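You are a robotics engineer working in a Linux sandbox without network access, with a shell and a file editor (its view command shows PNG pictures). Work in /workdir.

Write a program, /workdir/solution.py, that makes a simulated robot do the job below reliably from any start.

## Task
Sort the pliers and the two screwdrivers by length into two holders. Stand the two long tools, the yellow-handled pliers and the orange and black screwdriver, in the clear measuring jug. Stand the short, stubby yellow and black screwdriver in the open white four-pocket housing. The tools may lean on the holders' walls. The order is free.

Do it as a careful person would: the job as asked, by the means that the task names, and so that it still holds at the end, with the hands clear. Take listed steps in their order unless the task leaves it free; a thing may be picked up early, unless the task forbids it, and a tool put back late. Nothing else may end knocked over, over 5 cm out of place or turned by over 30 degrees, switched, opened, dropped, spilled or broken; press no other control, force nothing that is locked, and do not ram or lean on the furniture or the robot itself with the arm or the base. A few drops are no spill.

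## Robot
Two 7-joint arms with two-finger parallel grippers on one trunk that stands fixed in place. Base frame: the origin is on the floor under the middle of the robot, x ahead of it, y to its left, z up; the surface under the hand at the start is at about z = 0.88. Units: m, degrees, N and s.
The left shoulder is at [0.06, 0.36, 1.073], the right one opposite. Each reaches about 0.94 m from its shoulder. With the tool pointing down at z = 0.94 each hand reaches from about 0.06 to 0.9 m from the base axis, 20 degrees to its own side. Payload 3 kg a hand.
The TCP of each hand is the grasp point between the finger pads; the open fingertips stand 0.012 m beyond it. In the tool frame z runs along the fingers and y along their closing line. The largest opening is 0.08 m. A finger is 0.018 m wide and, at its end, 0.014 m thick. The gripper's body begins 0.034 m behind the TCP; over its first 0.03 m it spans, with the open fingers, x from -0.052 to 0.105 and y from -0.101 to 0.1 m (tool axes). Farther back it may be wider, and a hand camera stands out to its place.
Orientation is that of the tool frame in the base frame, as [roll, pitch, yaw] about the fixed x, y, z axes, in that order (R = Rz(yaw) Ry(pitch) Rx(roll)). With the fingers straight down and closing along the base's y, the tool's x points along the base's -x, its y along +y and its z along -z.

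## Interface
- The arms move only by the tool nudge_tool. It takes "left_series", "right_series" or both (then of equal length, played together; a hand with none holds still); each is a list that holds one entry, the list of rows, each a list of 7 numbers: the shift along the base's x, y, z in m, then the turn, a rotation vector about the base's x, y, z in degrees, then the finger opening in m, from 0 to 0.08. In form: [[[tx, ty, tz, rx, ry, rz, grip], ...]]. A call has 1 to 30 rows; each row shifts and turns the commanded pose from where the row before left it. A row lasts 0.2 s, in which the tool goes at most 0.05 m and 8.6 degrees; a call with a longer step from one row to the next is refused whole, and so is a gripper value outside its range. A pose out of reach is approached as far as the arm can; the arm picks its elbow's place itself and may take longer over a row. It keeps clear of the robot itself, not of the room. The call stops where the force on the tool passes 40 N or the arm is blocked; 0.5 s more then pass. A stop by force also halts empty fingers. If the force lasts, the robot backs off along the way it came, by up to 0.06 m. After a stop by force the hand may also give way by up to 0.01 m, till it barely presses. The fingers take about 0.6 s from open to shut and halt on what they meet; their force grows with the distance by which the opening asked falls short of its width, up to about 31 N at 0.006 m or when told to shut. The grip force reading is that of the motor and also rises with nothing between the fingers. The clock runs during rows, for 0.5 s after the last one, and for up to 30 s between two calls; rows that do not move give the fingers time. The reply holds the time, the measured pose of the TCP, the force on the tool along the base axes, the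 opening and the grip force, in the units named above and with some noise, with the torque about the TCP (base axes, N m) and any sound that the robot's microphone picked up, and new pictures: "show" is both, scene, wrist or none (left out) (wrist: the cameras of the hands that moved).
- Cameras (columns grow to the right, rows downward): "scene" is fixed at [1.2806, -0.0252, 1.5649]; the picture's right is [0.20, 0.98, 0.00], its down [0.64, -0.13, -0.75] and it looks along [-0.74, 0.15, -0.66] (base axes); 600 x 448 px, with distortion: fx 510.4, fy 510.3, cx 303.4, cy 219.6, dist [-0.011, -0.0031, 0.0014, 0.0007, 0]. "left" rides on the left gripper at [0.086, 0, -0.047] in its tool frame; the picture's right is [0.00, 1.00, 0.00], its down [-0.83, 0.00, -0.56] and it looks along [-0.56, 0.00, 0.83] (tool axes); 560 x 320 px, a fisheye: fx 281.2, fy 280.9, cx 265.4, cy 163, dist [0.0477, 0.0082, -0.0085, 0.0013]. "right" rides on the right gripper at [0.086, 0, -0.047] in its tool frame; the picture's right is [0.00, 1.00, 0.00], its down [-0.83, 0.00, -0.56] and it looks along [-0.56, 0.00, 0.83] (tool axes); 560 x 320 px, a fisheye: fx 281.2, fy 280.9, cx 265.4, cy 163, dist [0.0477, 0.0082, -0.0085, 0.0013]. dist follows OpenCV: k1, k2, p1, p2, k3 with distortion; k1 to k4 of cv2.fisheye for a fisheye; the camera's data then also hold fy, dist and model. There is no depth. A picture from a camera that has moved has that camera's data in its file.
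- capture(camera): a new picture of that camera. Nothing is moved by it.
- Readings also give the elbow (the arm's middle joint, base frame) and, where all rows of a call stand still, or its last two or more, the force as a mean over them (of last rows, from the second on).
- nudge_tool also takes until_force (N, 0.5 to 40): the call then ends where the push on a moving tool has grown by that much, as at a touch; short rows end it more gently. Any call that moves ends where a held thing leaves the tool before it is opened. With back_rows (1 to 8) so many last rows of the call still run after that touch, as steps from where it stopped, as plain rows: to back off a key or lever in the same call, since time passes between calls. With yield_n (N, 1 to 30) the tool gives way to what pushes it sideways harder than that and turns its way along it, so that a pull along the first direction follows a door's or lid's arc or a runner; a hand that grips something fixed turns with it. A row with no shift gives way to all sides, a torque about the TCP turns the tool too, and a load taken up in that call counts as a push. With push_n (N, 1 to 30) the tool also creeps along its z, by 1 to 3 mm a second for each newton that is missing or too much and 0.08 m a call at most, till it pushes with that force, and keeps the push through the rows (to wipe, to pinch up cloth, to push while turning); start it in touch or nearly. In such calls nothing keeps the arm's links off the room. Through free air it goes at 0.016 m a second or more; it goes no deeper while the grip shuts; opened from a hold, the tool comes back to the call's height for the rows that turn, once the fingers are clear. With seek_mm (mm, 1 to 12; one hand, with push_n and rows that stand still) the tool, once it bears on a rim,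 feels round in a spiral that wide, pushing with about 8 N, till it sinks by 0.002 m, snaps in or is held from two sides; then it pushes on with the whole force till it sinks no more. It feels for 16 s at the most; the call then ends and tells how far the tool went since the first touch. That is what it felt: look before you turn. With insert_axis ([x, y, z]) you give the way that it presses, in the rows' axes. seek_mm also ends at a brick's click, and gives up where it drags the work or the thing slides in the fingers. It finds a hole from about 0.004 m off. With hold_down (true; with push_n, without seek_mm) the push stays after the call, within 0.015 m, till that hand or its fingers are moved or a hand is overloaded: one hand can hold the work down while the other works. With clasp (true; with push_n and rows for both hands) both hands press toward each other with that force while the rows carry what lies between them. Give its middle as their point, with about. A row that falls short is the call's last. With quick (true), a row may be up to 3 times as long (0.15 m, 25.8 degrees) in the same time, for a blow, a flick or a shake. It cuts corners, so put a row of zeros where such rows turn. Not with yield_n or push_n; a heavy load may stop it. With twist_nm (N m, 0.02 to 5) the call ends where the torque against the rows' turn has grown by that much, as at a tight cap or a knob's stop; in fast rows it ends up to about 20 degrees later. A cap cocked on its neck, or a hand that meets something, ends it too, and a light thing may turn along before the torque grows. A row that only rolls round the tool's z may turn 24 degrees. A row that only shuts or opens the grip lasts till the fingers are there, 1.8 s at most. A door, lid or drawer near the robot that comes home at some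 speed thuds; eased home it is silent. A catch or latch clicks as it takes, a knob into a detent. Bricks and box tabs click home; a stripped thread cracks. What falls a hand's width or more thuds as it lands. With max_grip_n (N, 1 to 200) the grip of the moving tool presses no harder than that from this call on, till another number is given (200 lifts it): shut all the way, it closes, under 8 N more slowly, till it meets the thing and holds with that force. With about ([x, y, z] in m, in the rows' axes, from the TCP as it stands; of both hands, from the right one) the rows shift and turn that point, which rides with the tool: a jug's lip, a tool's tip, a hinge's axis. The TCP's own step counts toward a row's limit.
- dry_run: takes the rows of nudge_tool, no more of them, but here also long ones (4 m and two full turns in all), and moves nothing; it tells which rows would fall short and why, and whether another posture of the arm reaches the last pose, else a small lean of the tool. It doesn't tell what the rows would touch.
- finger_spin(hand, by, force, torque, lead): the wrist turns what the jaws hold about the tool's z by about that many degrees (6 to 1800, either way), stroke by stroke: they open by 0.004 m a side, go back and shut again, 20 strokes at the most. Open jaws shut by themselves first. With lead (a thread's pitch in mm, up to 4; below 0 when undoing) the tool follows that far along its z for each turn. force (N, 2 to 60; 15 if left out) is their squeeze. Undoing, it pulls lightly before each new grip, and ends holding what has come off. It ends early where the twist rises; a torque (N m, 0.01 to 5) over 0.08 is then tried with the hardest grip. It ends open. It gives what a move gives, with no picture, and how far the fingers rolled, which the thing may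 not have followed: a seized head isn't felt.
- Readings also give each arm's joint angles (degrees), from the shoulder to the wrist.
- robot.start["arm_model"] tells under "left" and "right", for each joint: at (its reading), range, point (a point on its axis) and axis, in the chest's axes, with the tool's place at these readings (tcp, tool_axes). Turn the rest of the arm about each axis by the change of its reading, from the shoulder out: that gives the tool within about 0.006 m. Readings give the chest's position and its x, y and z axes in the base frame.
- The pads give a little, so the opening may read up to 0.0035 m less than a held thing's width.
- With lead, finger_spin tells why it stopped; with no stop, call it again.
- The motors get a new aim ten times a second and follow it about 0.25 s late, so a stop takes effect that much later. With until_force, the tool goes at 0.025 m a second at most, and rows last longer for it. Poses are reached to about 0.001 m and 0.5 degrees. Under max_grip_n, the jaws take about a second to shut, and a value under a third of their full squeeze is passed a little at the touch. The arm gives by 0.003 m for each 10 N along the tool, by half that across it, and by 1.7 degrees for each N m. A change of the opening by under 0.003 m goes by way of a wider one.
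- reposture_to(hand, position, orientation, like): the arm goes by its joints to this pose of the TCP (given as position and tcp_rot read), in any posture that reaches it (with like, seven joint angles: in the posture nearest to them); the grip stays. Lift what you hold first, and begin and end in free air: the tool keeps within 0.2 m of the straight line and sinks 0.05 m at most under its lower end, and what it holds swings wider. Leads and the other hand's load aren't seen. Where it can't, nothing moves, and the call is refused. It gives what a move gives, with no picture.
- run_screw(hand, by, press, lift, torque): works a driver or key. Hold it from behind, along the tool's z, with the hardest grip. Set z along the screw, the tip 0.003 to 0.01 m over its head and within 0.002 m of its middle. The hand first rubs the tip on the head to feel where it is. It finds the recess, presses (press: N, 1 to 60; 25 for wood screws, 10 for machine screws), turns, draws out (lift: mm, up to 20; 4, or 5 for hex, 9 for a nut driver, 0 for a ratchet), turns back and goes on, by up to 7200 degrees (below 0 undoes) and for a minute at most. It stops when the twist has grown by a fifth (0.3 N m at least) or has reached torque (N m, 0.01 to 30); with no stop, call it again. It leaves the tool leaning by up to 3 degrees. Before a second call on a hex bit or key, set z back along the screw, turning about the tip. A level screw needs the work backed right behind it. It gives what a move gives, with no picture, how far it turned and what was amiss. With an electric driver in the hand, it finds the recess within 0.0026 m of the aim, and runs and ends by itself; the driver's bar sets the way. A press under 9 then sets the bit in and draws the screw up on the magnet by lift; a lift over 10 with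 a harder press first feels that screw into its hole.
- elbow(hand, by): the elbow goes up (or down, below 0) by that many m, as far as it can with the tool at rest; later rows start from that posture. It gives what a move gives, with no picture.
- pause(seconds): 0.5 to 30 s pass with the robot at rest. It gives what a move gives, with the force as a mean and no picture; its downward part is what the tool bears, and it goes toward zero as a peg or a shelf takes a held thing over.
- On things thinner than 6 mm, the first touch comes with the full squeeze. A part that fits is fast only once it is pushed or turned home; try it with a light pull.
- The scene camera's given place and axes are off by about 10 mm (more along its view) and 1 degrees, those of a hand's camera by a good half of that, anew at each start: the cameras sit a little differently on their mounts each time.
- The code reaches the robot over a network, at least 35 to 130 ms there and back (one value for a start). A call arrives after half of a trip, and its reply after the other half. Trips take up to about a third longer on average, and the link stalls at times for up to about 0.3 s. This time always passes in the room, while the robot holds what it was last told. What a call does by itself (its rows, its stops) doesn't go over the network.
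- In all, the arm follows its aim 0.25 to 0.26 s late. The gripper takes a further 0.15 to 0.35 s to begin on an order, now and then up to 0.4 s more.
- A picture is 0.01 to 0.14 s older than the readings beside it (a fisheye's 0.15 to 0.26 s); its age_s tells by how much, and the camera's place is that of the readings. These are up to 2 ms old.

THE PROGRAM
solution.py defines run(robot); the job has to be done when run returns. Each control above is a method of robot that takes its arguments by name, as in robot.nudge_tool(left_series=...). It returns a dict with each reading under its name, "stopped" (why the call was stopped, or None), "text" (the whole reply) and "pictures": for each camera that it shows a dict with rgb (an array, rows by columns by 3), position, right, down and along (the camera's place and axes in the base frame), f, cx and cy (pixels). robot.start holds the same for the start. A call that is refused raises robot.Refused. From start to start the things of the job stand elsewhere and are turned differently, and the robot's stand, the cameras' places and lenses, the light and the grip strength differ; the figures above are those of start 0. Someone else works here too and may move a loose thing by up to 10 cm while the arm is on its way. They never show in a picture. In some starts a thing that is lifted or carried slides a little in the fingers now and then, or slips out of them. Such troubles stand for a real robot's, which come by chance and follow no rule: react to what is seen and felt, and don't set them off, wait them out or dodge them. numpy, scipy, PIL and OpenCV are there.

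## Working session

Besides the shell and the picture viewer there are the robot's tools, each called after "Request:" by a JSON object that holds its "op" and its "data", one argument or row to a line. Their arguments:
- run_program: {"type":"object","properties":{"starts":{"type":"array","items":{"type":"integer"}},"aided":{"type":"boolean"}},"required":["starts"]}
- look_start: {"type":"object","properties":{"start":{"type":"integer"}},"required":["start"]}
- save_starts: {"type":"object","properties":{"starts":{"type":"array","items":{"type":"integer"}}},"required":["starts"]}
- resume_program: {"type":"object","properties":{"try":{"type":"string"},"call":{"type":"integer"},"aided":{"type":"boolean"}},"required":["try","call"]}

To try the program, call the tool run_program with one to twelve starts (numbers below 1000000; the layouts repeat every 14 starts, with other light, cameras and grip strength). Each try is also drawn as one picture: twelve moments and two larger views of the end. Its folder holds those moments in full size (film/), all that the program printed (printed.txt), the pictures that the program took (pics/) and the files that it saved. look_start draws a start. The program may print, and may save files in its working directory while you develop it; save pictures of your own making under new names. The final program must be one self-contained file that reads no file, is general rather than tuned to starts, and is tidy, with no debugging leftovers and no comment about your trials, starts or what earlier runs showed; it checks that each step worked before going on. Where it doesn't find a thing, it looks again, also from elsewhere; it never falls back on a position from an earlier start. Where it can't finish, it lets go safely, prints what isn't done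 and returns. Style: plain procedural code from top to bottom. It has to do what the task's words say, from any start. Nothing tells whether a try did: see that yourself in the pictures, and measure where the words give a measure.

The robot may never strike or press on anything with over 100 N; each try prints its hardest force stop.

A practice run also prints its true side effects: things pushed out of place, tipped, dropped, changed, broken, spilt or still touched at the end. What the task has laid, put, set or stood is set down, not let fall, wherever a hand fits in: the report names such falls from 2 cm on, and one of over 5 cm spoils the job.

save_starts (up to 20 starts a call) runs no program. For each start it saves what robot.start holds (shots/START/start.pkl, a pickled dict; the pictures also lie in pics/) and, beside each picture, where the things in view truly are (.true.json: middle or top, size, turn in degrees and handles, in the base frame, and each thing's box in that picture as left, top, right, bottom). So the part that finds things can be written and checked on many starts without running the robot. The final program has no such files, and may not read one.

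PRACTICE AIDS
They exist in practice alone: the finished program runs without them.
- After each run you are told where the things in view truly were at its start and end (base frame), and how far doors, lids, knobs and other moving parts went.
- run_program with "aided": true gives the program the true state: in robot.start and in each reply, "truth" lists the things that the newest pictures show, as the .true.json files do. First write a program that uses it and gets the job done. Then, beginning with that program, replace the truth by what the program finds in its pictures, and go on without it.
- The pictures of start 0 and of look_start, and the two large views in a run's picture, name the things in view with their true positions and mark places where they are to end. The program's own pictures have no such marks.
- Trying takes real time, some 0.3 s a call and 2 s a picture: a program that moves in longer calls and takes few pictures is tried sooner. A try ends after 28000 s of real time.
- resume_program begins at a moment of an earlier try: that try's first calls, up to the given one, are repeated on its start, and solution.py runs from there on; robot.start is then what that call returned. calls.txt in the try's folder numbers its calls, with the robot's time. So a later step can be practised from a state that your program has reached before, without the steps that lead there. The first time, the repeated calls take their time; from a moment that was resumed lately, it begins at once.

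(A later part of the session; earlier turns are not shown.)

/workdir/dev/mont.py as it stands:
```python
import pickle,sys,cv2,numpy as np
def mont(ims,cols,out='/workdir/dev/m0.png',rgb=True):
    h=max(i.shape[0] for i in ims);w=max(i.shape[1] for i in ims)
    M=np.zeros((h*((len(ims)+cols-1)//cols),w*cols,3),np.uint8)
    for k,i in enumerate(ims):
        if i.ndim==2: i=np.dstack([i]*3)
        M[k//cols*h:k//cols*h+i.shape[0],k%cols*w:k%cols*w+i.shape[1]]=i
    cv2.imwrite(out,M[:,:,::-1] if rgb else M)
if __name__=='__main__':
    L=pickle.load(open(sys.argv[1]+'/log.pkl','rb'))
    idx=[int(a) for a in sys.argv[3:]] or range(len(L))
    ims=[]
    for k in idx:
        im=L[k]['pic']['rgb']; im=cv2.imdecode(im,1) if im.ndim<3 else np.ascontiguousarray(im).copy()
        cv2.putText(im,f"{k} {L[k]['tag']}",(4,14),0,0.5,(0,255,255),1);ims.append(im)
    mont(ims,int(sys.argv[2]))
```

```bash
cd /workdir; cat src/50_job.py; cat dev/shim.py dev/tr.py dev/ex.py dev/e7.py; ls runs
```

```text
# ---------------------------------------------------------------- looking

def look(robot, *cameras):
    hands = [(hand_pose(hand), STATE[hand + "_grip_width"]) for hand in SIDES]
    return [make_view(robot.capture(camera=camera)["pictures"][camera], camera, hands) for camera in cameras]


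def tour(robot, hands, lap):
    """Pictures of the bench from the scene camera and these hands; each lap takes them from other places."""
    views = []
    for hand in hands:
        park(robot, hand)
    for hand in hands:
        side = SIDES[hand]
        for x, y, z, swing, pitch in VIEWPOINTS:
            x, y, swing = x - (0, 0.08, 0)[lap], y + (0, 0, 0.1)[lap], swing + (0, 30, -25)[lap]
            move(robot, hand, [(np.array([x, side * y, z]), attitude(180 + side * swing, 0, pitch))])
            views += look(robot, hand)
        park(robot, hand)
    return views + look(robot, "scene")


def locate_tool(views, name):
    """Score and pose of a tool wherever it is: flat on the bench, in a holder, or on top of something."""
    fits = [find_lying_tool(views, name)]
    if fits[0][0] < 0.8 or name in WORLD:
        fits += [find_standing_tool(views, name, holder) for holder in RIMS if holder in WORLD]
    if max(fit[0] for fit in fits) < 0.65:
        fits += [find_lying_tool(views, name, height) for height in (0.02, 0.045, 0.07)]
    unmoved = [name in WORLD and apart(pose, WORLD[name])[0] < 0.04 for _, pose in fits]
    score, (butt, frame, spread) = fits[np.argmax([fit[0] for fit in fits] + 0.2 * np.array(unmoved))]
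    across = unit(np.cross(Z, frame[:, 0]))
    if TOOLS[name]["hinge"]:
        across = frame[:, 1] * np.sign(frame[:, 1] @ across + 1e-9)
    return score, (butt, np.column_stack([frame[:, 0], across, np.cross(frame[:, 0], across)]), spread)


def map_clutter(views):
    """Spheres that cover the tops of all other things on the bench."""
    points = find_clutter(views)
    for spheres in known_spheres():
        points = points[(cdist(points[:, :2], spheres[:, :2]) - spheres[:, 3]).min(axis=1) > 0.02]
    grid = level_grid(BENCH, 0, 0.008)
    cells = np.minimum(np.rint((points[:, :2] - grid[0, 0, :2]) / 0.008).astype(int), np.subtract(grid.shape[:2], 1))
    np.maximum.at(grid[..., 2], tuple(cells.T), points[:, 2])
    grid[..., 2] = ndimage.grey_closing(grid[..., 2], size=(10, 10))
    tops = grid[grid[..., 2] > 0]
    return np.column_stack([tops, np.full(len(tops), 0.002)])


def survey(robot):
    """Find the holders and the tools anew, looking from elsewhere for what is missing.

    While one hand holds a tool, the other looks only for the holders and for what stands in them.
    """
    missing, views = [*RIMS, *(name for name in TOOLS if not HELD or is_standing(name))], []
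    for lap in range(3):
        views += tour(robot, [hand for hand in SIDES if hand not in HELD], lap)
        if "bench" not in WORLD:
            calibrate(views)
        for name in list(missing):
            if name in RIMS:
                score, found = find_holder(views, name)
            else:
                score, found = find_standing_tool(views, name, TOOLS[name]["holder"]) if HELD else locate_tool(views, name)
            trace("survey", name, score, found)
            if score > (0.55 if name in TOOLS else 0.18 if name in WORLD or lap == 2 else 0.27):
                WORLD[name] = found
                missing.remove(name)
        if not missing or (HELD and not set(missing) & set(RIMS)):
            break
    if not HELD:
        for name in missing:
            WORLD.pop(name, None)
        WORLD["clutter"] = map_clutter(views)
    if "bench" not in WORLD and known_spheres():
        extent = np.vstack(known_spheres())[:, :2]
        WORLD["bench"] = extent.min(axis=0), extent.max(axis=0)


def confirm_tool(robot, name, hand, tolerance):
    """Look with a hand's camera whether a tool still is where it was; gives its pose as seen now, or None."""
    pose, tool = WORLD[name], TOOLS[name]
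    off_bench = pose[0][2] > TABLE + tool["lying"] + 0.001
    score, found = fit_tool(look(robot, hand), name, pose, pose[0] + tool["middle_grip"] * pose[1][:, 0], pose[1],
                            (0.004, 0.004, 0.002 * off_bench), (0, 2 * off_bench, 3), 0.5, least_seen=0.15)
    distance, angle = apart(found, pose)
    trace("confirm", name, score, found, distance, angle)
    if score > 0.6 and distance < tolerance and angle < 15:
        return found
    print(f"Not seen where expected: the {name}.")
    return None


def confirm_holder(views, holder):
    score, found = fit_holder(views, holder, WORLD[holder], 0.003)
    distance = np.linalg.norm(found[:2] - WORLD[holder][:2])
    trace("holder", holder, score, found, distance)
    return score > 0.13 and distance < 0.009


def measure_held(views, hand):
    """Take note if a tool has clearly slid or pivoted in the fingers; tells whether it was seen."""
    name, held = HELD[hand]
    pose = hand_pose(hand)
    expected = compose(pose, held)
    unmoved = fit_tool(views, name, expected, *pose, (0, 0, 0), (0, 0, 0), rounds=1)[0]
    score, found = max((fit_tool(views, name, expected, *pose, (shift, 0, shift), (0, angle, 0))
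                        for shift, angle in ((0.002, 3), (0.008, 25))), key=lambda fit: fit[0])
    middle = TOOLS[name]["length"] / 2 * X, np.eye(3)
    distance, angle = apart(compose(found, middle), compose(expected, middle))
    trace("held", name, score, found, expected, unmoved, distance, angle)
    if score > max(0.55, 1.2 * unmoved) and (distance > 0.008 or angle > 11):
        print(f"Shifted in the fingers: the {name}.")
        HELD[hand] = name, compose(inverse(pose), found)
    return score > 0.55


def watch(robot, hand, target):
    """Aim a free hand's camera at a point from its own side, if it can be along the other hand's closing line."""
    sideways = np.clip(SIDES[hand] * bearing(hand_pose(other_hand(hand))[1][:, 1]) % 180, 60, 135)
    for distance, side in product((0.3, 0.38, 0.48), (sideways, 95, 120)):
        eye = target + distance * compass(SIDES[hand] * side) + max(0.17, OVERHEAD + 0.03 - target[2]) * Z
        axes = attitude(SIDES[hand] * side, 0, 34 - np.degrees(np.arctan2(distance, eye[2] - target[2])))
        pose = eye - axes @ (0.086, 0, -0.047), axes
        path = np.isfinite(reach_cost(hand, pose)) and find_route(robot, hand, pose)
        if path and move(robot, hand, path):
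            return


# ---------------------------------------------------------------- the job

def pick_up(robot, name, hand, grip, tipping):
    """Take hold of a tool, looking again from above it and before the fingers shut."""
    ORDERED[hand] = grasp_opening(name, grip)
    path = grasp_route(robot, name, WORLD[name], hand, grip, tipping)
    seen = path and move(robot, hand, path) and confirm_tool(robot, name, hand, 0.015)
    if not seen:
        return False
    WORLD[name] = seen
    if not (move_gently(robot, hand, grasp_pose(name, seen, grip), 5) and confirm_tool(robot, name, hand, 0.009)):
        return False
    set_fingers(robot, hand, 0)
    trace("shut", name, STATE[hand + "_grip_width"], STATE[hand + "_finger_force"])
    if not 0.6 < STATE[hand + "_grip_width"] / TOOLS[name]["width"] < 1.2:
        print(f"The fingers did not shut on the {name}.")
        set_fingers(robot, hand, grasp_opening(name, grip))
        return False
    pose = hand_pose(hand)
    HELD[hand] = name, seated(seen, pose)
    return move(robot, hand, lifting_path(name, seen, pose, tipping), 0.02)


def put_down(robot, hand, grip, lying):
    """Lay the tool in a hand flat on the bench in a pose; the hand opens only once it is down."""
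    name = HELD[hand][0]
    pose = grasp_pose(name, lying, grip)
    path = carrying_route(robot, hand, raised(pose, TABLE + 0.02, HELD[hand]), [pose], HELD[hand])
    if not (path and move(robot, hand, path, 0.03)):
        return False
    move_gently(robot, hand, pose, 6)
    trace("laid", name, hand_pose(hand)[0] - pose[0])
    if hand not in HELD or hand_pose(hand)[0][2] > pose[0][2] + 0.012:
        return False
    del HELD[hand]
    set_fingers(robot, hand, grasp_opening(name, grip))
    WORLD[name] = lying
    seen = move(robot, hand, [shifted(hand_pose(hand), 0.1 * Z)], 0.02) and confirm_tool(robot, name, hand, 0.02)
    WORLD[name] = seen or lying
    return bool(seen)


def lower_into_holder(robot, name, hand, stance):
    """From over its holder, lower a tool along its length till it is felt to stand; tells whether it does."""
    holder, axis = TOOLS[name]["holder"], stance[1][:, 0]
    entry, down, leaning = insertion(name, stance, HELD[hand][1])
    touched = not (move_gently(robot, hand, entry, 3) and move_gently(robot, hand, shifted(down, -0.008 * axis), 3))
    trace("lowered", name, hand_pose(hand)[0] - down[0], touched)
    if hand not in HELD or apart(hand_pose(hand), down)[0] > 0.014:
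        return False
    if not confirm_holder(look(robot, other_hand(hand), hand, "scene"), holder):
        return False
    if not touched:
        move(robot, hand, [shifted(down, 0.012 * axis)], 0.002, until_force=2.5)
    trace("touch", name, hand_pose(hand)[0] - down[0])
    if hand not in HELD or not STATE["stopped"]:
        return False
    if holder == "housing":
        move(robot, hand, [shifted(hand_pose(hand), 0.002 * Z)])
        move(robot, hand, [shifted(hand_pose(hand), leaning[0] - down[0])], 0.002, until_force=2)
        trace("eased", name, hand_pose(hand)[0] - leaning[0])
    return hand in HELD


def stand_up(robot, name, hand):
    """Stand the tool in a hand in its holder while the other hand watches; tells whether it is seen standing."""
    holder, observer = TOOLS[name]["holder"], other_hand(hand)
    for _ in range(5):
        if hand not in HELD:
            return False
        held = HELD[hand][1]
        choice = choose_placement(robot, name, hand, held, placements(name, hand, held))
        if not choice:
            return False
        stance, path = choice
        trace("stance", name, hand, stance, hand_angles(hand, path[-1]), len(path))
        if not move(robot, hand, path, 0.03):
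            continue
        watch(robot, observer, np.append(WORLD[holder][:2], (FLOOR + path[-1][0][2]) / 2))
        views = look(robot, observer, hand, "scene")
        if not (still_holding(hand) and measure_held(views, hand)) or apart(HELD[hand][1], held)[1] > 8:
            park(robot, observer)
            continue
        if confirm_holder(views, holder) and lower_into_holder(robot, name, hand, stance):
            del HELD[hand]
            set_fingers(robot, hand, STATE[hand + "_grip_width"] + RELEASE)
            move(robot, hand, [shifted(hand_pose(hand), -0.06 * stance[1][:, 0])], 0.01)
            move(robot, hand, [raised(hand_pose(hand), OVERHEAD)])
            score, WORLD[name] = find_standing_tool(look(robot, observer, hand, "scene"), name, holder)
            trace("standing", name, score, WORLD[name], is_standing(name))
            return score > 0.55 and is_standing(name)
        if hand in HELD:
            print(f"The {name} did not go into the {holder} as expected.")
            move(robot, hand, [insertion(name, stance, HELD[hand][1])[0]], 0.01)
            park(robot, observer)
            move_aside(robot, hand)
            survey(robot)
    return False


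def move_aside(robot, hand):
    """Carry a tool out of the cameras' way, on the hand's own side and still over the bench."""
    if hand in HELD:
        pose, load = hand_pose(hand), HELD[hand]
        place = np.array([max(0.62, WORLD["bench"][0][0] + 0.15), 0.42 * SIDES[hand], TABLE])
        goal = raised((place, attitude(180, 0, hand_angles(hand, pose)[2])), CARRY, load)
        move(robot, hand, carrying_route(robot, hand, goal, [], load) or [raised(pose, CARRY, load)], 0.03)


def lay_aside(robot, hand, grip):
    """Lay a tool that is still held on a free spot nearby; failing that, lower it where it is till it touches."""
    name = HELD[hand][0]
    spots, level = free_spots(name, 3000), level_pose(name)
    costs = grasp_cost(name, level, hand, grip, obstacles(name), False, spots) if len(spots[0]) else np.zeros(0)
    for index in cheapest(costs + 3 * np.linalg.norm(spots[0] - hand_pose(hand)[0], axis=1), 8):
        if hand in HELD:
            put_down(robot, hand, grip, compose(pick(spots, index), level))
    if hand in HELD:
        pose = hand_pose(hand)
        move_gently(robot, hand, (np.append(pose[0][:2], TABLE + 0.018), pose[1]), 4)
        HELD.pop(hand, None)
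        set_fingers(robot, hand, grasp_opening(name, grip))


def advance(robot, name):
    """Stand a tool in its holder, or else move it to where that can be done; tells whether all went as planned."""
    plan = choose_plan(robot, name)
    trace("way", name, plan)
    if not plan:
        print(f"No hand can take the {name} from there.")
        return False
    hand, grip, spot = plan
    done = pick_up(robot, name, hand, grip, not spot)
    done = done and (put_down(robot, hand, grip, spot) if spot else stand_up(robot, name, hand))
    if hand in HELD:
        park(robot, other_hand(hand))
        lay_aside(robot, hand, grip)
    return done


def run(robot):
    STATE.update(robot.start)
    survey(robot)
    tries, checked = dict.fromkeys(TOOLS, 9), True
    while True:
        waiting = [name for name, tool in TOOLS.items()
                   if tries[name] and name in WORLD and tool["holder"] in WORLD and not is_standing(name)]
        if checked and not waiting:
            break
        done = False
        if waiting:
            tries[waiting[0]] -= 1
            done = advance(robot, waiting[0])
        for hand in sorted(SIDES, key=lambda hand: hand_pose(hand)[0][2]):
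            park(robot, hand)
        if not done:
            survey(robot)
        checked = not done
    for name, tool in TOOLS.items():
        print(f"{'Done' if is_standing(name) else 'Not done'}: stand the {name} in the {tool['holder']}.")


# ---- development logger (not part of the final program)
import pickle as _pk, time as _tm, traceback as _tb
_LOG, _TXT, _TRUTH = [], [], {}
_NAMES = {"cross screwdriver": "long screwdriver"}
np.set_printoptions(precision=4, suppress=True, linewidth=200)
def _fmt(v):
    if isinstance(v, tuple) and len(v) in (2, 3) and getattr(v[1], "shape", None) == (3, 3):
        return f"[{v[0][0]:.4f} {v[0][1]:.4f} {v[0][2]:.4f} yaw {bearing(v[1][:, 0]):.1f} inc {np.degrees(np.arcsin(-v[1][2, 0])):.1f}" + (f" sp {v[2]:.1f}]" if len(v) > 2 and v[2] else "]")
    if isinstance(v, (float, np.floating)): return f"{v:.4g}"
    if isinstance(v, (tuple, list)): return "(" + " ".join(_fmt(x) for x in v) + ")"
    return str(v)
def trace(*a):
    line = f"{STATE.get('time_s', 0):6.1f} c{_N[0]} p{len(_LOG)} " + " ".join(_fmt(v) for v in a)
    t = _TRUTH.get(a[1]) if len(a) > 1 and isinstance(a[1], str) else None
    if t and a[0] in ("survey", "confirm", "held", "standing", "holder"):
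        if "top" in t: line += f"  T{t['top'][:2]} {t['yaw']}"
        elif len(a) > 3 and isinstance(a[3], tuple):
            mid = a[3][0] + a[3][1][:, 0] * TOOLS[a[1]]["length"] / 2
            line += f"  dT{np.round((mid - t['centre']) * 1000).astype(int)}"
            if a[0] == "held": line += f" dE{np.round((a[4][0] + a[4][1][:, 0] * TOOLS[a[1]]['length'] / 2 - t['centre']) * 1000).astype(int)}"
            if a[0] in ("held", "standing") and t.get("handles"): line += f" Tinc {np.degrees(np.arcsin(unit(np.subtract(t['handles'][0], t['centre']))[2])):.0f}"
    _TXT.append(line)
_N = [0]
_print = print
def print(*a):
    trace("PRINT", " ".join(map(str, a))); _print(*a)
def _small(p): return dict(p, rgb=cv2.imencode(".jpg", p["rgb"], [cv2.IMWRITE_JPEG_QUALITY, 97, cv2.IMWRITE_JPEG_SAMPLING_FACTOR, cv2.IMWRITE_JPEG_SAMPLING_FACTOR_444])[1])
class _Spy:
    def __init__(s, r): s.r, s.start, s.Refused = r, r.start, r.Refused
    def __getattr__(s, k):
        def call(**kw):
            _N[0] += 1
            try: reply = getattr(s.r, k)(**kw)
            except s.r.Refused as e:
                trace("REFUSED", k, str(e)[:200]); raise
            for t in reply.get("truth") or []: _TRUTH[_NAMES.get(t["name"], t["name"])] = t
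            if k == "capture":
                _LOG.append(dict(cam=kw["camera"], pic=_small(reply["pictures"][kw["camera"]]), truth=reply.get("truth"), tag="", world=dict(WORLD), held=dict(HELD),
                                 state={a: b for a, b in STATE.items() if a not in ("pictures", "text", "truth", "arm_model")}))
            elif k == "dry_run":
                if "every row" not in reply["text"]: trace("dry", reply["text"][:150])
            else:
                extra = [l[:100] for l in reply["text"].split("\n") if l and "joints allow" not in l and not l.startswith(("left_", "right_", "chest", "time"))]
                if extra or k != "nudge_tool": trace("reply", k, *extra)
            return reply
        return call
_run, _move = run, move
def move(robot, hand, path, *a, **kw):
    ok = _move(robot, hand, path, *a, **kw)
    if not ok and not STATE["stopped"]: trace("SHORT", hand, apart(hand_pose(hand), path[-1]), STATE[hand + "_joint angles"])
    return ok
def run(robot):
    t0 = _tm.time()
    try: _run(_Spy(robot))
    except Exception:
        _TXT.append(_tb.format_exc()); _print(_tb.format_exc()[-600:])
    trace("end", _tm.time() - t0)
    open("trace.txt", "w").write("\n".join(_TXT) + "\n")
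    _pk.dump(_LOG, open("log.pkl", "wb")); _pk.dump(MOUNT, open("mount.pkl", "wb"))
import sys,glob,re
for arg in sys.argv[1:]:
    d = arg if arg.startswith('runs') else sorted(glob.glob(f'runs/*_start{arg}'))[-1]
    print('==',d)
    n=0; last=''
    for l in open(d+'/trace.txt'):
        l=re.sub(r"(left|right) joints allow a turn about the tool's z of: \[.*?\]",'',l).rstrip()
        if l.endswith('reply nudge_tool'): continue
        if ' dry ' in l:
            n+=1
            if n==1: print(l[:150])
            continue
        if n>1: print(f'        ... {n} dry lines')
        n=0
        if ' survey ' in l:
            m=re.match(r'\s*(\S+) (c\d+) (p\d+) survey (\D+) ([\d.e-]+) (.*)',l)
            if m:
                key=m.group(2)
                dt=re.search(r'dT\[.*\]',l)
                print(('' if key==last else f'\n{m.group(1):>6} {key} {m.group(3)} survey')+f' | {m.group(4)[:6]} {float(m.group(5)):.2f} {dt.group(0) if dt else ""}',end='')
                last=key; continue
        if last: print(); last=''
        print(l[:190].replace('screwdriver ','').replace('the force on the tool changed by as much as was asked','force'))

def trace(*a): pass
np.set_printoptions(precision=4, suppress=True, linewidth=200)
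def T(robot, tag, cam, hand):
    r = robot.capture(camera=cam)
    t = {t["name"]: t for t in r["truth"]}
    s, h = t.get("stubby screwdriver"), t.get("housing")
    out = f"{tag:10}"
    if s:
        a = unit(np.subtract(s["handles"][0], s["centre"]))
        out += f" c{s['centre']} h{s['handles'][0]} tilt {s['tilt']} yaw {s['yaw']} foot {s['foot_top_z'][0]}"
    if h: out += f" H{h['top'][:2]} {h['yaw']}"
    print(out, "tcp", hand_pose(hand)[0], "F", STATE[hand + "_ft_force"], "w", STATE[hand + "_grip_width"])
def run(robot):
    STATE.update(robot.start)
    hand, cam = "right", "left"
    ORDERED[hand] = 0
    for k in range(6):
        move(robot, hand, [shifted(hand_pose(hand), -0.001 * Z)] * 4)
        STATE.update(robot.pause(seconds=1))
        T(robot, "down", cam, hand)
        if STATE[hand + "_ft_force"][2] > 1.5: break
    set_fingers(robot, hand, STATE[hand + "_grip_width"] + RELEASE)
    T(robot, "open", cam, hand)
    robot.pause(seconds=20)
    T(robot, "wait", cam, hand)
002_start1
003_start1
004_start11
005_start6
006_start3
007_start20
007_start21
007_start22
007_start23
007_start24
007_start25
007_start26
007_start27
007_start28
007_start29
007_start30
007_start31
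008_start20
009_start20
010_start20
011_start20
012_start42
012_start43
012_start44
012_start45
013_start45
014_start45
015_start42
015_start45
015_start46
015_start47
016_start47
017_start47
```

```bash
cd /workdir; python3 dev/tr.py runs/015_start42
```

```text
== runs/015_start42

  48.8 c31 p13 survey | housin 0.53  | jug 0.39  | stubby 0.95 dT[ 1 -2  0] | pliers 1.03 dT[ 1 -8  0] | long s 0.99 dT[ 0 -3  0]
  48.8 c31 p13 ways stubby ((0.2 r 0.018 45) (0.4 r 0.018 36) (0.8 l 0.018 45) (1 r 0.018 26))
  48.8 c33 p13 way stubby (right (0.018 0 0 45) None)
  68.0 c37 p14 confirm stubby 1.377 [0.4918 0.1587 0.8960 yaw -36.7 inc -0.0] 0.001546 1.656  dT[ 1 -2  0]
  73.6 c40 p15 confirm stubby 1.648 [0.4920 0.1622 0.8960 yaw -38.3 inc -0.0] 0.003486 1.685  dT[0 1 0]
  75.8 c41 p15 shut stubby 0.0352 24.1
  79.9 c43 p15 stance stubby right [0.6991 0.0721 0.9766 yaw -47.1 inc 77.0] (284.6 6.25 -33.88) 3
  88.2 c49 p18 held stubby 1.356 [0.6972 0.0729 1.0421 yaw -39.2 inc 79.7] [0.6969 0.0756 1.0386 yaw -48.0 inc 76.8] 0.8095 0.003012 3.361  dT[-1  0  1] dE[-1  0 -2] Tinc 76
  88.2 c49 p18 holder housing 0.282 [ 0.7897  0.0421 -1.8771] 0.001446  T[0.789, 0.041] 178.0
  92.8 c51 p18 lowered stubby [-0.0014  0.0008  0.0077] False
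  92.8 c54 p21 holder housing 0.234 [ 0.7895  0.0424 -2.1646] 0.001477  T[0.789, 0.041] 178.0
  92.8 c55 p21 reply nudge_tool  stopped in row 6 (right hand): force; the commanded
  95.2 c55 p21 touch stubby [ 0.     -0.0006  0.0005]
  96.2 c57 p21 reply nudge_tool  stopped in row 7 (right hand): force; the commanded
  98.4 c57 p21 eased stubby [ 0.0006 -0.0006  0.0022]
 104.2 c63 p24 standing stubby 0.5124 [0.7163 0.0406 0.9765 yaw 90.3 inc 76.9] True  dT[ 3 10 14] Tinc 54

 157.1 c94 p37 survey | housin 0.46  | jug 0.39  | stubby 1.10 dT[ 3 -1  4] | pliers 1.03 dT[ 0 -8  0] | long s 1.00 dT[ 0 -3  0]
 157.1 c94 p37 ways pliers ((2.1 l 0.022 45) (2.4 l 0.022 36) (2.6 l 0.017 45) (3.1 l 0.017 36))
 157.1 c98 p37 way pliers (right (0.075 0 0 0) [0.6528 -0.1680 0.8880 yaw 136.4 inc -0.0])
 178.9 c101 p38 confirm pliers 1.044 [0.7299 -0.1907 0.8880 yaw -163.5 inc -0.0] 0.002958 0.583  dT[-2 -9  0]
 184.6 c104 p39 confirm pliers 1.008 [0.7301 -0.1901 0.8880 yaw -163.0 inc -0.0] 0.0006094 0.5401  dT[-2 -9  0]
 186.6 c105 p39 shut pliers 0.0509 23.4
 186.6 c106 p39 reply nudge_tool  stopped in row 3 (right hand): the held thing left the tool; the commanded pose is now the measured
 188.8 c106 p39 PRINT Slipped out of the right hand: the pliers.

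 235.9 c135 p52 survey | housin 0.46  | jug 0.39  | stubby 1.05 dT[2 0 3] | pliers 1.02 dT[ 1 -8  0] | long s 0.99 dT[ 0 -2  0]
 235.9 c135 p52 ways pliers ((2 l 0.022 45) (2.2 l 0.022 36) (2.5 l 0.017 45) (2.7 l 0.017 36))
 235.9 c139 p52 way pliers (right (0.075 0 0 0) [0.6489 -0.2147 0.8880 yaw 136.1 inc -0.0])
 256.0 c142 p53 confirm pliers 1.042 [0.7326 -0.1998 0.8880 yaw -163.5 inc -0.0] 0.002988 0.2982  dT[-1 -9  0]
 261.7 c145 p54 confirm pliers 1.015 [0.7328 -0.1996 0.8880 yaw -163.6 inc -0.0] 0.000288 0.08646  dT[-1 -9  0]
 263.9 c146 p54 shut pliers 0.0508 24
 265.1 c149 p54 reply nudge_tool  stopped in row 8 (right hand): the held thing left the tool; the commanded pose is now the measured
 267.4 c149 p54 PRINT Slipped out of the right hand: the pliers.
 314.3 c178 p66 reply reposture_to

 317.4 c179 p67 survey | housin 0.46  | jug 0.39  | stubby 1.09 dT[ 3 -1  4] | pliers 1.01 dT[ 2 -8  0] | long s 0.98 dT[ 0 -3  0]
 317.4 c179 p67 ways pliers ((2.4 l 0.022 45) (2.4 l 0.022 36) (2.5 l 0.017 45) (2.8 l 0.017 36))
 317.4 c183 p67 way pliers (right (0.075 0 0 0) [0.6648 -0.1795 0.8880 yaw 131.1 inc -0.0])
 337.1 c186 p68 confirm pliers 1.043 [0.7290 -0.1885 0.8880 yaw -159.0 inc -0.0] 0.002645 0.3532  dT[-1 -9  0]
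 342.7 c189 p69 confirm pliers 1.013 [0.7284 -0.1882 0.8880 yaw -158.9 inc -0.0] 0.0006562 0.1649  dT[-1 -9  0]
 345.0 c190 p69 shut pliers 0.0508 24
 354.6 c196 p69 laid pliers [-0.0001 -0.0003 -0.0001]
 358.3 c199 p70 confirm pliers 1.049 [0.6649 -0.1802 0.8880 yaw 131.1 inc -0.0] 0.0007101 0.003748  dT[-8 -2  0]
 362.3 c201 p70 ways pliers ((2.4 l 0.017 45) (2.4 l 0.022 45) (2.4 l 0.022 36) (2.7 l 0.017 36))
 362.3 c203 p70 way pliers (right (0.022 0 0 45) None)
 371.2 c206 p71 confirm pliers 1.1 [0.6672 -0.1826 0.8880 yaw 131.3 inc -0.0] 0.003316 0.1172  dT[-6 -5  0]
 376.9 c209 p72 confirm pliers 1.111 [0.6667 -0.1820 0.8880 yaw 131.4 inc -0.0] 0.0007821 0.08923  dT[-6 -4  0]
 379.0 c210 p72 shut pliers 0.0544 24.1
 383.0 c212 p72 stance pliers right [0.7037 0.2139 1.0563 yaw 30.2 inc 85.0] (221.8 0.9997 -49.87) 3
 383.0 c213 p72 reply nudge_tool  stopped in row 7 (right hand): the held thing left the tool; the commanded pose is now the measured
 385.8 c213 p72 PRINT Slipped out of the right hand: the pliers.
 389.0 c216 p72 reply reposture_to

 434.3 c243 p85 survey | housin 0.48  | jug 0.39  | stubby 1.09 dT[ 2 -1  4] | pliers 1.02 dT[-11  -5   0] | long s 0.99 dT[ 0 -3  0]
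 434.3 c243 p85 ways pliers ((2.3 l 0.022 45) (2.5 l 0.022 36) (2.7 l 0.017 36) (2.9 l 0.017 45))
 434.3 c247 p85 way pliers (right (0.075 0 0 0) [0.6706 -0.2072 0.8880 yaw 125.5 inc -0.0])
 454.7 c250 p86 confirm pliers 1.033 [0.7279 -0.2573 0.8880 yaw 125.8 inc -0.0 sp 4.1] 0.002577 0.1243  dT[-13  -3   0]
 460.3 c253 p87 confirm pliers 1.063 [0.7276 -0.2588 0.8880 yaw 124.8 inc -0.0 sp 4.2] 0.001594 1.036  dT[-12  -4   0]
 462.3 c254 p87 shut pliers 0.051 24.1
 469.9 c259 p87 laid pliers [-0.0003  0.0008  0.0008]
 474.0 c262 p88 confirm pliers 1.049 [0.6703 -0.2050 0.8880 yaw 126.7 inc -0.0] 0.002217 1.163  dT[-8 -2  0]
 478.0 c264 p88 ways pliers ((2.2 l 0.022 45) (2.5 l 0.017 45) (2.6 l 0.022 36) (2.9 l 0.017 36))
 478.0 c266 p88 way pliers (right (0.022 0 0 45) None)
 487.1 c269 p89 confirm pliers 1.101 [0.6722 -0.2070 0.8880 yaw 126.6 inc -0.0] 0.002673 0.05993  dT[-6 -4  0]
 492.8 c272 p90 confirm pliers 1.111 [0.6717 -0.2068 0.8880 yaw 126.6 inc -0.0] 0.000471 0.07938  dT[-7 -3  0]
 494.8 c273 p90 shut pliers 0.0545 23.8
 498.8 c275 p90 stance pliers right [0.7068 0.2170 1.0561 yaw 39.5 inc 84.2] (229.2 0.9825 -50.83) 3
 498.8 c276 p90 reply nudge_tool  heard: thud stopped in row 13 (right hand): the held thing left the tool; the commanded pose is now the measured
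 502.6 c276 p90 PRINT Slipped out of the right hand: the pliers.

 549.5 c305 p103 survey | housin 0.49  | jug 0.40  | stubby 1.10 dT[ 2 -1  4] | pliers 0.83 dT[ -3  -1 -10] | long s 0.99 dT[ 0 -3  0]
 549.5 c305 p103 ways pliers ((2 l 0.022 45) (2.6 l 0.022 36) (2.7 l 0.017 36) (2.7 l 0.017 45))
 549.5 c309 p103 way pliers (right (0.06 0 10 0) [0.5420 0.0078 0.8880 yaw -31.0 inc -0.0])
 570.2 c312 p104 confirm pliers 0.9436 [0.7608 -0.3402 0.8880 yaw -122.8 inc -0.0 sp 0.7] 0.005866 1.363  dT[ -4   3 -10]
 570.2 c313 p104 reply nudge_tool  stopped in row 10 (right hand): force; the commanded

 621.9 c342 p117 survey | housin 0.47  | jug 0.39  | stubby 1.09 dT[2 0 4] | pliers 0.93 dT[-6  3  0] | long s 0.99 dT[ 0 -3  0]
 621.9 c342 p117 ways pliers ((2.2 l 0.022 45) (2.4 l 0.022 36) (2.7 l 0.017 45) (3 l 0.017 36))
 621.9 c346 p117 way pliers (right (0.075 0 0 0) [0.6173 -0.0366 0.8880 yaw -122.0 inc -0.0])
 642.9 c349 p118 confirm pliers 1.001 [0.7535 -0.3389 0.8880 yaw -116.4 inc -0.0] 0.00367 0.2855  dT[-8  0  0]
 642.9 c350 p118 reply nudge_tool  stopped in row 9 (right hand): force; the commanded

 694.4 c379 p131 survey | housin 0.47  | jug 0.39  | stubby 1.06 dT[ 2 -1  4] | pliers 0.93 dT[-6  3  0] | long s 0.97 dT[ 0 -2  0]
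 694.4 c379 p131 ways pliers ((2.2 l 0.022 45) (2.4 l 0.022 36) (2.7 l 0.017 45) (3.1 l 0.017 36))
 694.4 c383 p131 way pliers (right (0.075 0 0 0) [0.5767 -0.0542 0.8880 yaw -79.2 inc -0.0])
 713.8 c386 p132 confirm pliers 1.004 [0.7537 -0.3398 0.8880 yaw -116.7 inc -0.0] 0.004124 0.5236  dT[-8 -1  0]
 713.8 c387 p132 reply nudge_tool  stopped in row 8 (right hand): force; the commanded

 765.2 c416 p145 survey | housin 0.46  | jug 0.39  | stubby 1.08 dT[ 2 -1  4] | pliers 0.95 dT[-6  2  0] | long s 0.97 dT[ 0 -3  0]
 765.2 c416 p145 ways long ((0.4 l 0.028 45) (0.9 l 0.028 36) (1 r 0.028 45) (1.5 r 0.028 36))
 765.2 c420 p145 way long (left (0.06 0 0 -25) [0.6147 0.4382 0.8955 yaw -115.3 inc -0.0])
 782.5 c423 p146 confirm long 1.418 [0.7118 0.3843 0.8955 yaw 135.9 inc -0.0] 0.002921 1.266  dT[0 1 0]
 788.2 c426 p147 confirm long 0.5012 [0.7078 0.3943 0.8955 yaw 131.8 inc -0.0] 0.01074 4.095  dT[ 1 16  0]
 788.2 c426 p147 PRINT Not seen where expected: the long screwdriver.
 792.3 c429 p147 reply reposture_to

 838.6 c456 p160 survey | housin 0.47  | jug 0.40  | stubby 1.08 dT[ 2 -1  4] | pliers 0.94 dT[-6  3  0] | long s 0.99 dT[ 0 -3  0]
 838.6 c456 p160 ways long ((0.5 l 0.028 45) (0.9 l 0.028 36) (1 r 0.028 45) (1.6 r 0.028 36))
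 838.6 c460 p160 way long (left (0.06 0 0 0) [0.6387 0.4310 0.8955 yaw -125.5 inc -0.0])
 855.5 c463 p161 confirm long 1.271 [0.7118 0.3834 0.8955 yaw 135.0 inc -0.0] 0.002281 2.089  dT[1 1 0]
 861.1 c466 p162 confirm long 1.189 [0.7085 0.3869 0.8955 yaw 135.2 inc -0.0] 0.004829 0.1733  dT[-3  5  0]
 863.3 c467 p162 shut long 0.0319 23.2
 873.0 c473 p162 reply nudge_tool  stopped in row 2 (left hand): force; the commanded p
 874.2 c473 p162 laid long [ 0.0003 -0.     -0.0001]
 878.0 c476 p163 confirm long 1.222 [0.6372 0.4316 0.8955 yaw -124.0 inc -0.0] 0.001646 1.523  dT[-1 -1  0]
 881.8 c478 p163 ways long ((0.6 l 0.028 45) (0.8 l 0.028 36) (0.9 r 0.028 45) (1.6 r 0.028 36))
 881.8 c480 p163 way long (left (0.028 0 0 45) None)
 887.7 c483 p164 confirm long 1.218 [0.6387 0.4329 0.8955 yaw -124.4 inc -0.0] 0.002059 0.4032  dT[0 1 0]
 892.3 c485 p165 confirm long 1.118 [0.6371 0.4359 0.8955 yaw -122.0 inc -0.0] 0.003385 2.416  dT[2 1 0]
 894.3 c486 p165 shut long 0.0332 24.3
 898.4 c488 p165 stance long left [0.7514 0.2182 1.0839 yaw -176.5 inc 78.5] (212.3 -5.628 -35.01) 3
 906.6 c494 p168 held long 1.105 [0.7850 0.2223 1.2404 yaw -179.9 inc 79.5] [0.7820 0.2206 1.2387 yaw -176.6 inc 78.5] 0.8492 0.005651 1.19  dT[4 3 2] dE[0 0 1] Tinc 79
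 906.6 c494 p168 holder jug 0.294 [  0.706    0.2147 290.7636] 0.0002695  T[0.705, 0.215] -63.0
 916.2 c497 p168 lowered long [0.0018 0.0003 0.008 ] False
 916.2 c500 p171 holder jug 0.2163 [  0.7048   0.2162 291.7878] 0.002167  T[0.705, 0.215] -63.0
 916.2 c501 p171 reply nudge_tool  stopped in row 5 (left hand): force; the commanded p
 918.3 c501 p171 touch long [-0.0001  0.0003  0.0024]
 923.1 c507 p174 standing long 1.043 [0.7587 0.2237 1.0848 yaw -179.6 inc 79.8] True  dT[ 6  8 -1] Tinc 77

 974.6 c538 p187 survey | housin 0.48  | jug 0.35  | stubby 1.07 dT[ 2 -1  4] | pliers 0.93 dT[-6  3  0] | long s 1.01 dT[5 3 0]
 974.6 c538 p187 PRINT Done: stand the stubby in the housing.
 974.6 c538 p187 PRINT Not done: stand the pliers in the jug.
 974.6 c538 p187 PRINT Done: stand the long in the jug.
 974.6 c538 p187 end 1283
```

```bash
cd /workdir; python3 dev/tr.py runs/015_start46; ls runs/015_start42; cat runs/015_start42/printed.txt
```

```text
== runs/015_start46

  46.0 c31 p13 survey | housin 0.54  | jug 0.38  | stubby 1.21 dT[2 0 0] | pliers 1.04 dT[-6  1  0] | long s 1.09 dT[ 0 -2  0]
  46.0 c31 p13 ways stubby ((0 r 0.018 45) (0.2 l 0.018 45) (0.3 r 0.018 36) (0.4 l 0.018 36))
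  46.0 c33 p13 way stubby (left (0.018 0 0 26) None)
  62.1 c36 p14 confirm stubby 1.419 [0.6152 0.0368 0.8960 yaw 173.3 inc -0.0] 0.0003488 1.967  dT[2 1 0]
  67.4 c39 p15 confirm stubby 1.846 [0.6152 0.0365 0.8960 yaw 172.8 inc -0.0] 0.0002667 0.5201  dT[2 1 0]
  69.5 c40 p15 shut stubby 0.0352 32.9
  73.4 c42 p15 stance stubby left [0.7354 -0.0097 0.9766 yaw -117.2 inc 77.0] (221.7 4.744 -51.88) 3
  73.4 c43 p15 reply nudge_tool  stopped in row 9 (left hand): the held thing left the tool; the commanded pose is now the measured o
  75.7 c43 p15 PRINT Slipped out of the left hand: the stubby screwdriver.

 119.9 c72 p28 survey | housin 0.51  | jug 0.39  | stubby 1.20 dT[ 2 -3  0] | pliers 1.05 dT[-6  1  0] | long s 1.11 dT[-1 -1  0]
 119.9 c72 p28 ways stubby ((0 r 0.018 45) (0.2 l 0.018 45) (0.2 r 0.018 36) (0.4 l 0.018 36))
 119.9 c76 p28 way stubby (left (0.024 0 0 0) [0.5886 0.0314 0.8960 yaw 131.0 inc -0.0])
 134.4 c79 p29 confirm stubby 1.604 [0.6218 0.0549 0.8960 yaw -168.2 inc -0.0] 0.001984 2.027  dT[ 3 -3  0]
 139.7 c82 p30 confirm stubby 1.613 [0.6191 0.0521 0.8960 yaw -171.0 inc -0.0] 0.003882 2.8  dT[ 0 -3  0]
 141.8 c83 p30 shut stubby 0.0352 33.2
 142.9 c86 p30 reply nudge_tool  stopped in row 8 (left hand): the held thing left the tool; the commanded pose is now the measured o
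 144.9 c86 p30 PRINT Slipped out of the left hand: the stubby screwdriver.

 189.4 c115 p43 survey | housin 0.54  | jug 0.40  | stubby 0.93 dT[2 0 7] | pliers 1.03 dT[-6  1  0] | long s 1.08 dT[-1 -1  0]
 189.4 c115 p43 ways stubby ((0 r 0.018 45) (0.2 l 0.018 45) (0.3 r 0.018 36) (0.4 l 0.018 36))
 189.4 c117 p43 way stubby (right (0.018 0 0 45) None)
 204.8 c120 p44 confirm stubby 1.406 [0.5094 -0.1112 0.8960 yaw 119.1 inc -0.0] 0.001144 1.046  dT[1 1 7]
 210.2 c123 p45 confirm stubby 1.52 [0.5137 -0.1110 0.8960 yaw 122.9 inc -0.0] 0.00432 3.755  dT[3 0 7]
 212.0 c124 p45 shut stubby 0.0354 32.5
 215.9 c126 p45 stance stubby right [0.7347 -0.0093 0.9766 yaw -117.1 inc 77.0] (243.2 -0.06413 -32) 3
 226.1 c133 p48 held stubby 1.355 [0.7382 -0.0029 1.0384 yaw -118.4 inc 79.7] [0.7365 -0.0062 1.0366 yaw -118.1 inc 77.0] 0.7359 0.006053 2.666  dT[-2 -2  3] dE[-5 -8  1] Tinc 88
 226.1 c133 p48 holder housing 0.3294 [  0.7368  -0.1044 107.7632] 0.0006974  T[0.735, -0.104] -72.0
 232.1 c137 p48 lowered stubby [0.0012 0.0021 0.0078] False
 232.1 c140 p51 holder housing 0.2218 [  0.7366  -0.1044 108.0341] 0.0005511  T[0.735, -0.104] -72.0
 232.1 c141 p51 reply nudge_tool  stopped in row 5 (right hand): force; the commanded
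 233.8 c141 p51 touch stubby [0.0007 0.0001 0.0025]
 236.7 c143 p51 eased stubby [ 0.     -0.0007  0.0056]
 241.7 c149 p54 standing stubby 1.091 [0.6914 -0.0566 0.9534 yaw 40.3 inc 46.9] True  dT[-2 -3 -1] Tinc 37
 249.3 c153 p54 ways pliers ((2.4 l 0.022 45) (2.4 l 0.022 36) (2.7 l 0.017 36) (2.7 l 0.017 45))
 249.3 c155 p54 way pliers (right (0.022 0 0 45) None)
 259.6 c159 p55 confirm pliers 1.098 [0.6118 -0.2553 0.8880 yaw 89.9 inc -0.0] 0.0007531 0.01205  dT[-6  0  0]
 264.9 c162 p56 confirm pliers 1.111 [0.6121 -0.2550 0.8880 yaw 90.1 inc -0.0] 0.0004212 0.1801  dT[-6  1  0]
 266.8 c163 p56 shut pliers 0.0541 33.3
 266.8 c164 p56 reply nudge_tool  stopped in row 14 (right hand): the held thing left the tool; the commanded pose is now the measured
 270.0 c164 p56 PRINT Slipped out of the right hand: the pliers.

 315.1 c193 p69 survey | housin 0.46  | jug 0.39  | stubby 1.01 dT[-3 -2 -2] | pliers 1.03 dT[-7  0  0] | long s 1.14 dT[-1 -2  0]
 315.1 c193 p69 ways pliers ((2.4 l 0.022 36) (2.4 l 0.022 45) (2.8 l 0.017 45) (2.9 l 0.017 36))
 315.1 c195 p69 way pliers (right (0.022 0 0 45) None)
 334.3 c198 p70 confirm pliers 1.097 [0.6188 -0.2801 0.8880 yaw 95.2 inc -0.0] 0.0009842 0.09723  dT[-6 -1  0]
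 339.7 c201 p71 confirm pliers 1.111 [0.6176 -0.2794 0.8880 yaw 94.7 inc -0.0] 0.001299 0.5717  dT[-6  0  0]
 341.5 c202 p71 shut pliers 0.0541 33.1
 345.4 c204 p71 stance pliers right [0.7701 0.1262 1.0560 yaw 19.5 inc 83.7] (193.4 -0.6735 -50.82) 3
 355.3 c211 p74 held pliers 0.8613 [0.7626 0.1217 1.2093 yaw 17.0 inc 81.5] [0.7541 0.1197 1.2105 yaw 18.4 inc 83.8] 0.5764 0.01215 2.307  dT[ 7 -6  1] dE[-5 -8  2] Tinc 78
 355.3 c211 p74 PRINT Shifted in the fingers: the pliers.
 355.3 c211 p74 holder jug 0.2653 [ 0.7665  0.1249 50.7081] 0.001125  T[0.765, 0.124] 42.0
 364.4 c214 p74 lowered pliers [-0.0015 -0.0005  0.0083] False
 364.4 c217 p77 holder jug 0.2117 [  0.7648   0.1266 395.9801] 0.001328  T[0.765, 0.124] 42.0
 364.4 c218 p77 reply nudge_tool  stopped in row 7 (right hand): force; the commanded
 366.6 c218 p77 touch pliers [-0.0011  0.001   0.001 ]
 371.6 c224 p80 standing pliers 0.8474 [0.7278 0.1110 1.0450 yaw 15.3 inc 68.5 sp 7.1] True  dT[  6 -12   0] Tinc 69
 380.1 c228 p80 ways long ((0.7 l 0.028 45) (1.1 r 0.028 45) (1.6 l 0.028 36) (1.8 r 0.028 36))
 380.1 c232 p80 way long (left (0.05 180 0 0) [0.5788 0.3530 0.8955 yaw -98.5 inc -0.0])
 386.0 c235 p81 confirm long 1.067 [0.4828 0.4087 0.8955 yaw -23.7 inc -0.0] 0.002252 2.354  dT[-1  1  0]
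 391.4 c238 p82 confirm long 1.029 [0.4831 0.4100 0.8955 yaw -24.9 inc -0.0] 0.001394 1.25  dT[-1  0  0]
 393.4 c239 p82 shut long 0.0327 32.7
 401.6 c244 p82 laid long [0.0003 0.0003 0.0004]
 405.0 c247 p83 confirm long 1.122 [0.5830 0.3544 0.8955 yaw -98.9 inc -0.0] 0.004413 0.3419  dT[1 3 0]
 410.4 c250 p83 ways long ((1.2 l 0.028 45) (1.5 l 0.028 36) (1.6 r 0.028 45) (1.9 r 0.028 36))
 410.4 c252 p83 way long (left (0.028 0 0 45) None)
 416.9 c255 p84 confirm long 1.236 [0.5831 0.3533 0.8955 yaw -99.2 inc -0.0] 0.001076 0.3898  dT[1 2 0]
 422.3 c258 p85 confirm long 1.103 [0.5847 0.3530 0.8955 yaw -100.5 inc -0.0] 0.001618 1.254  dT[0 2 0]
 424.1 c259 p85 shut long 0.0327 32.8
 428.1 c261 p85 stance long left [0.7215 0.1059 1.0831 yaw 26.6 inc 77.5] (107.8 -12.41 -43.2) 3
 439.1 c268 p88 held long 1.138 [0.6850 0.0913 1.2636 yaw -11.3 inc 75.6] [0.6859 0.0862 1.2664 yaw 26.2 inc 77.3] 0.6386 0.01071 8.781  dT[ 0 -5  4] dE[-4  5  6] Tinc 77
 439.1 c268 p88 PRINT Shifted in the fingers: the long screwdriver.
 442.7 c271 p88 stance long left [0.7213 0.1098 1.0835 yaw 15.7 inc 77.9] (95.24 -11.91 -34.15) 3
 448.2 c277 p91 held long 1.119 [0.6841 0.1013 1.2653 yaw 14.1 inc 78.0] [0.6844 0.1002 1.2648 yaw 15.8 inc 78.0] 1.103 0.0006859 0.3578  dT[ 0 -5  4] dE[ 0 -5  3] Tinc 76
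 448.2 c277 p91 holder jug 0.2363 [  0.7652   0.1247 395.1104] 0.001001  T[0.765, 0.123] 42.0
 459.2 c281 p91 lowered long [-0.0011 -0.0003  0.0072] False
 459.2 c284 p94 holder jug 0.2115 [ 0.7635  0.1239 49.3693] 0.002737  T[0.765, 0.123] 42.0
 459.2 c285 p94 reply nudge_tool  stopped in row 3 (left hand): force; the commanded p
 460.5 c285 p94 touch long [-0.0012 -0.0005  0.0066]
 465.1 c291 p97 standing long 0.8946 [0.7196 0.0975 1.0676 yaw 52.1 inc 64.1] True  dT[ 9 21 -7] Tinc 71

 513.9 c322 p110 survey | housin 0.45  | jug 0.30  | stubby 0.99 dT[-4 -4 -1] | pliers 0.57 dT[  6 -13   1] | long s 0.81 dT[ 1 -6 -1]
 513.9 c322 p110 PRINT Done: stand the stubby in the housing.
 513.9 c322 p110 PRINT Done: stand the pliers in the jug.
 513.9 c322 p110 PRINT Done: stand the long in the jug.
 513.9 c322 p110 end 713.7
calls.txt
film
film.png
log.pkl
mount.pkl
pics
printed.txt
solution.py
trace.txt
Slipped out of the right hand: the pliers.
Slipped out of the right hand: the pliers.
Slipped out of the right hand: the pliers.
Slipped out of the right hand: the pliers.
Not seen where expected: the long screwdriver.
Done: stand the stubby screwdriver in the housing.
Not done: stand the pliers in the jug.
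Done: stand the long screwdriver in the jug.
```

```bash
cd /workdir; python3 dev/mont.py runs/015_start42 3 104 118 132 129 130 144; grep -n "" runs/015_start42/calls.txt | sed -n '104,108p;146,151p;211,215p;274,278p;312,315p;350,352p' | cut -c1-260
```

```text
104:104 184.7 s capture
105:105 186.6 s nudge_tool
106:106 188.8 s nudge_tool
107:107 188.9 s dry_run
108:108 192.7 s nudge_tool
146:146 263.9 s nudge_tool
147:147 265.1 s nudge_tool
148:148 265.3 s dry_run
149:149 267.4 s nudge_tool
150:150 267.6 s dry_run
151:151 270.6 s nudge_tool
211:211 383.0 s nudge_tool
212:212 383.6 s dry_run
213:213 385.8 s nudge_tool
214:214 385.9 s dry_run
215:215 389.0 s nudge_tool
274:274 498.8 s nudge_tool
275:275 499.5 s dry_run
276:276 502.6 s nudge_tool
277:277 502.8 s dry_run
278:278 506.2 s nudge_tool
312:312 570.3 s capture
313:313 574.8 s nudge_tool
314:314 574.9 s dry_run
315:315 579.0 s nudge_tool
350:350 646.8 s nudge_tool
351:351 646.9 s dry_run
352:352 651.2 s nudge_tool
```

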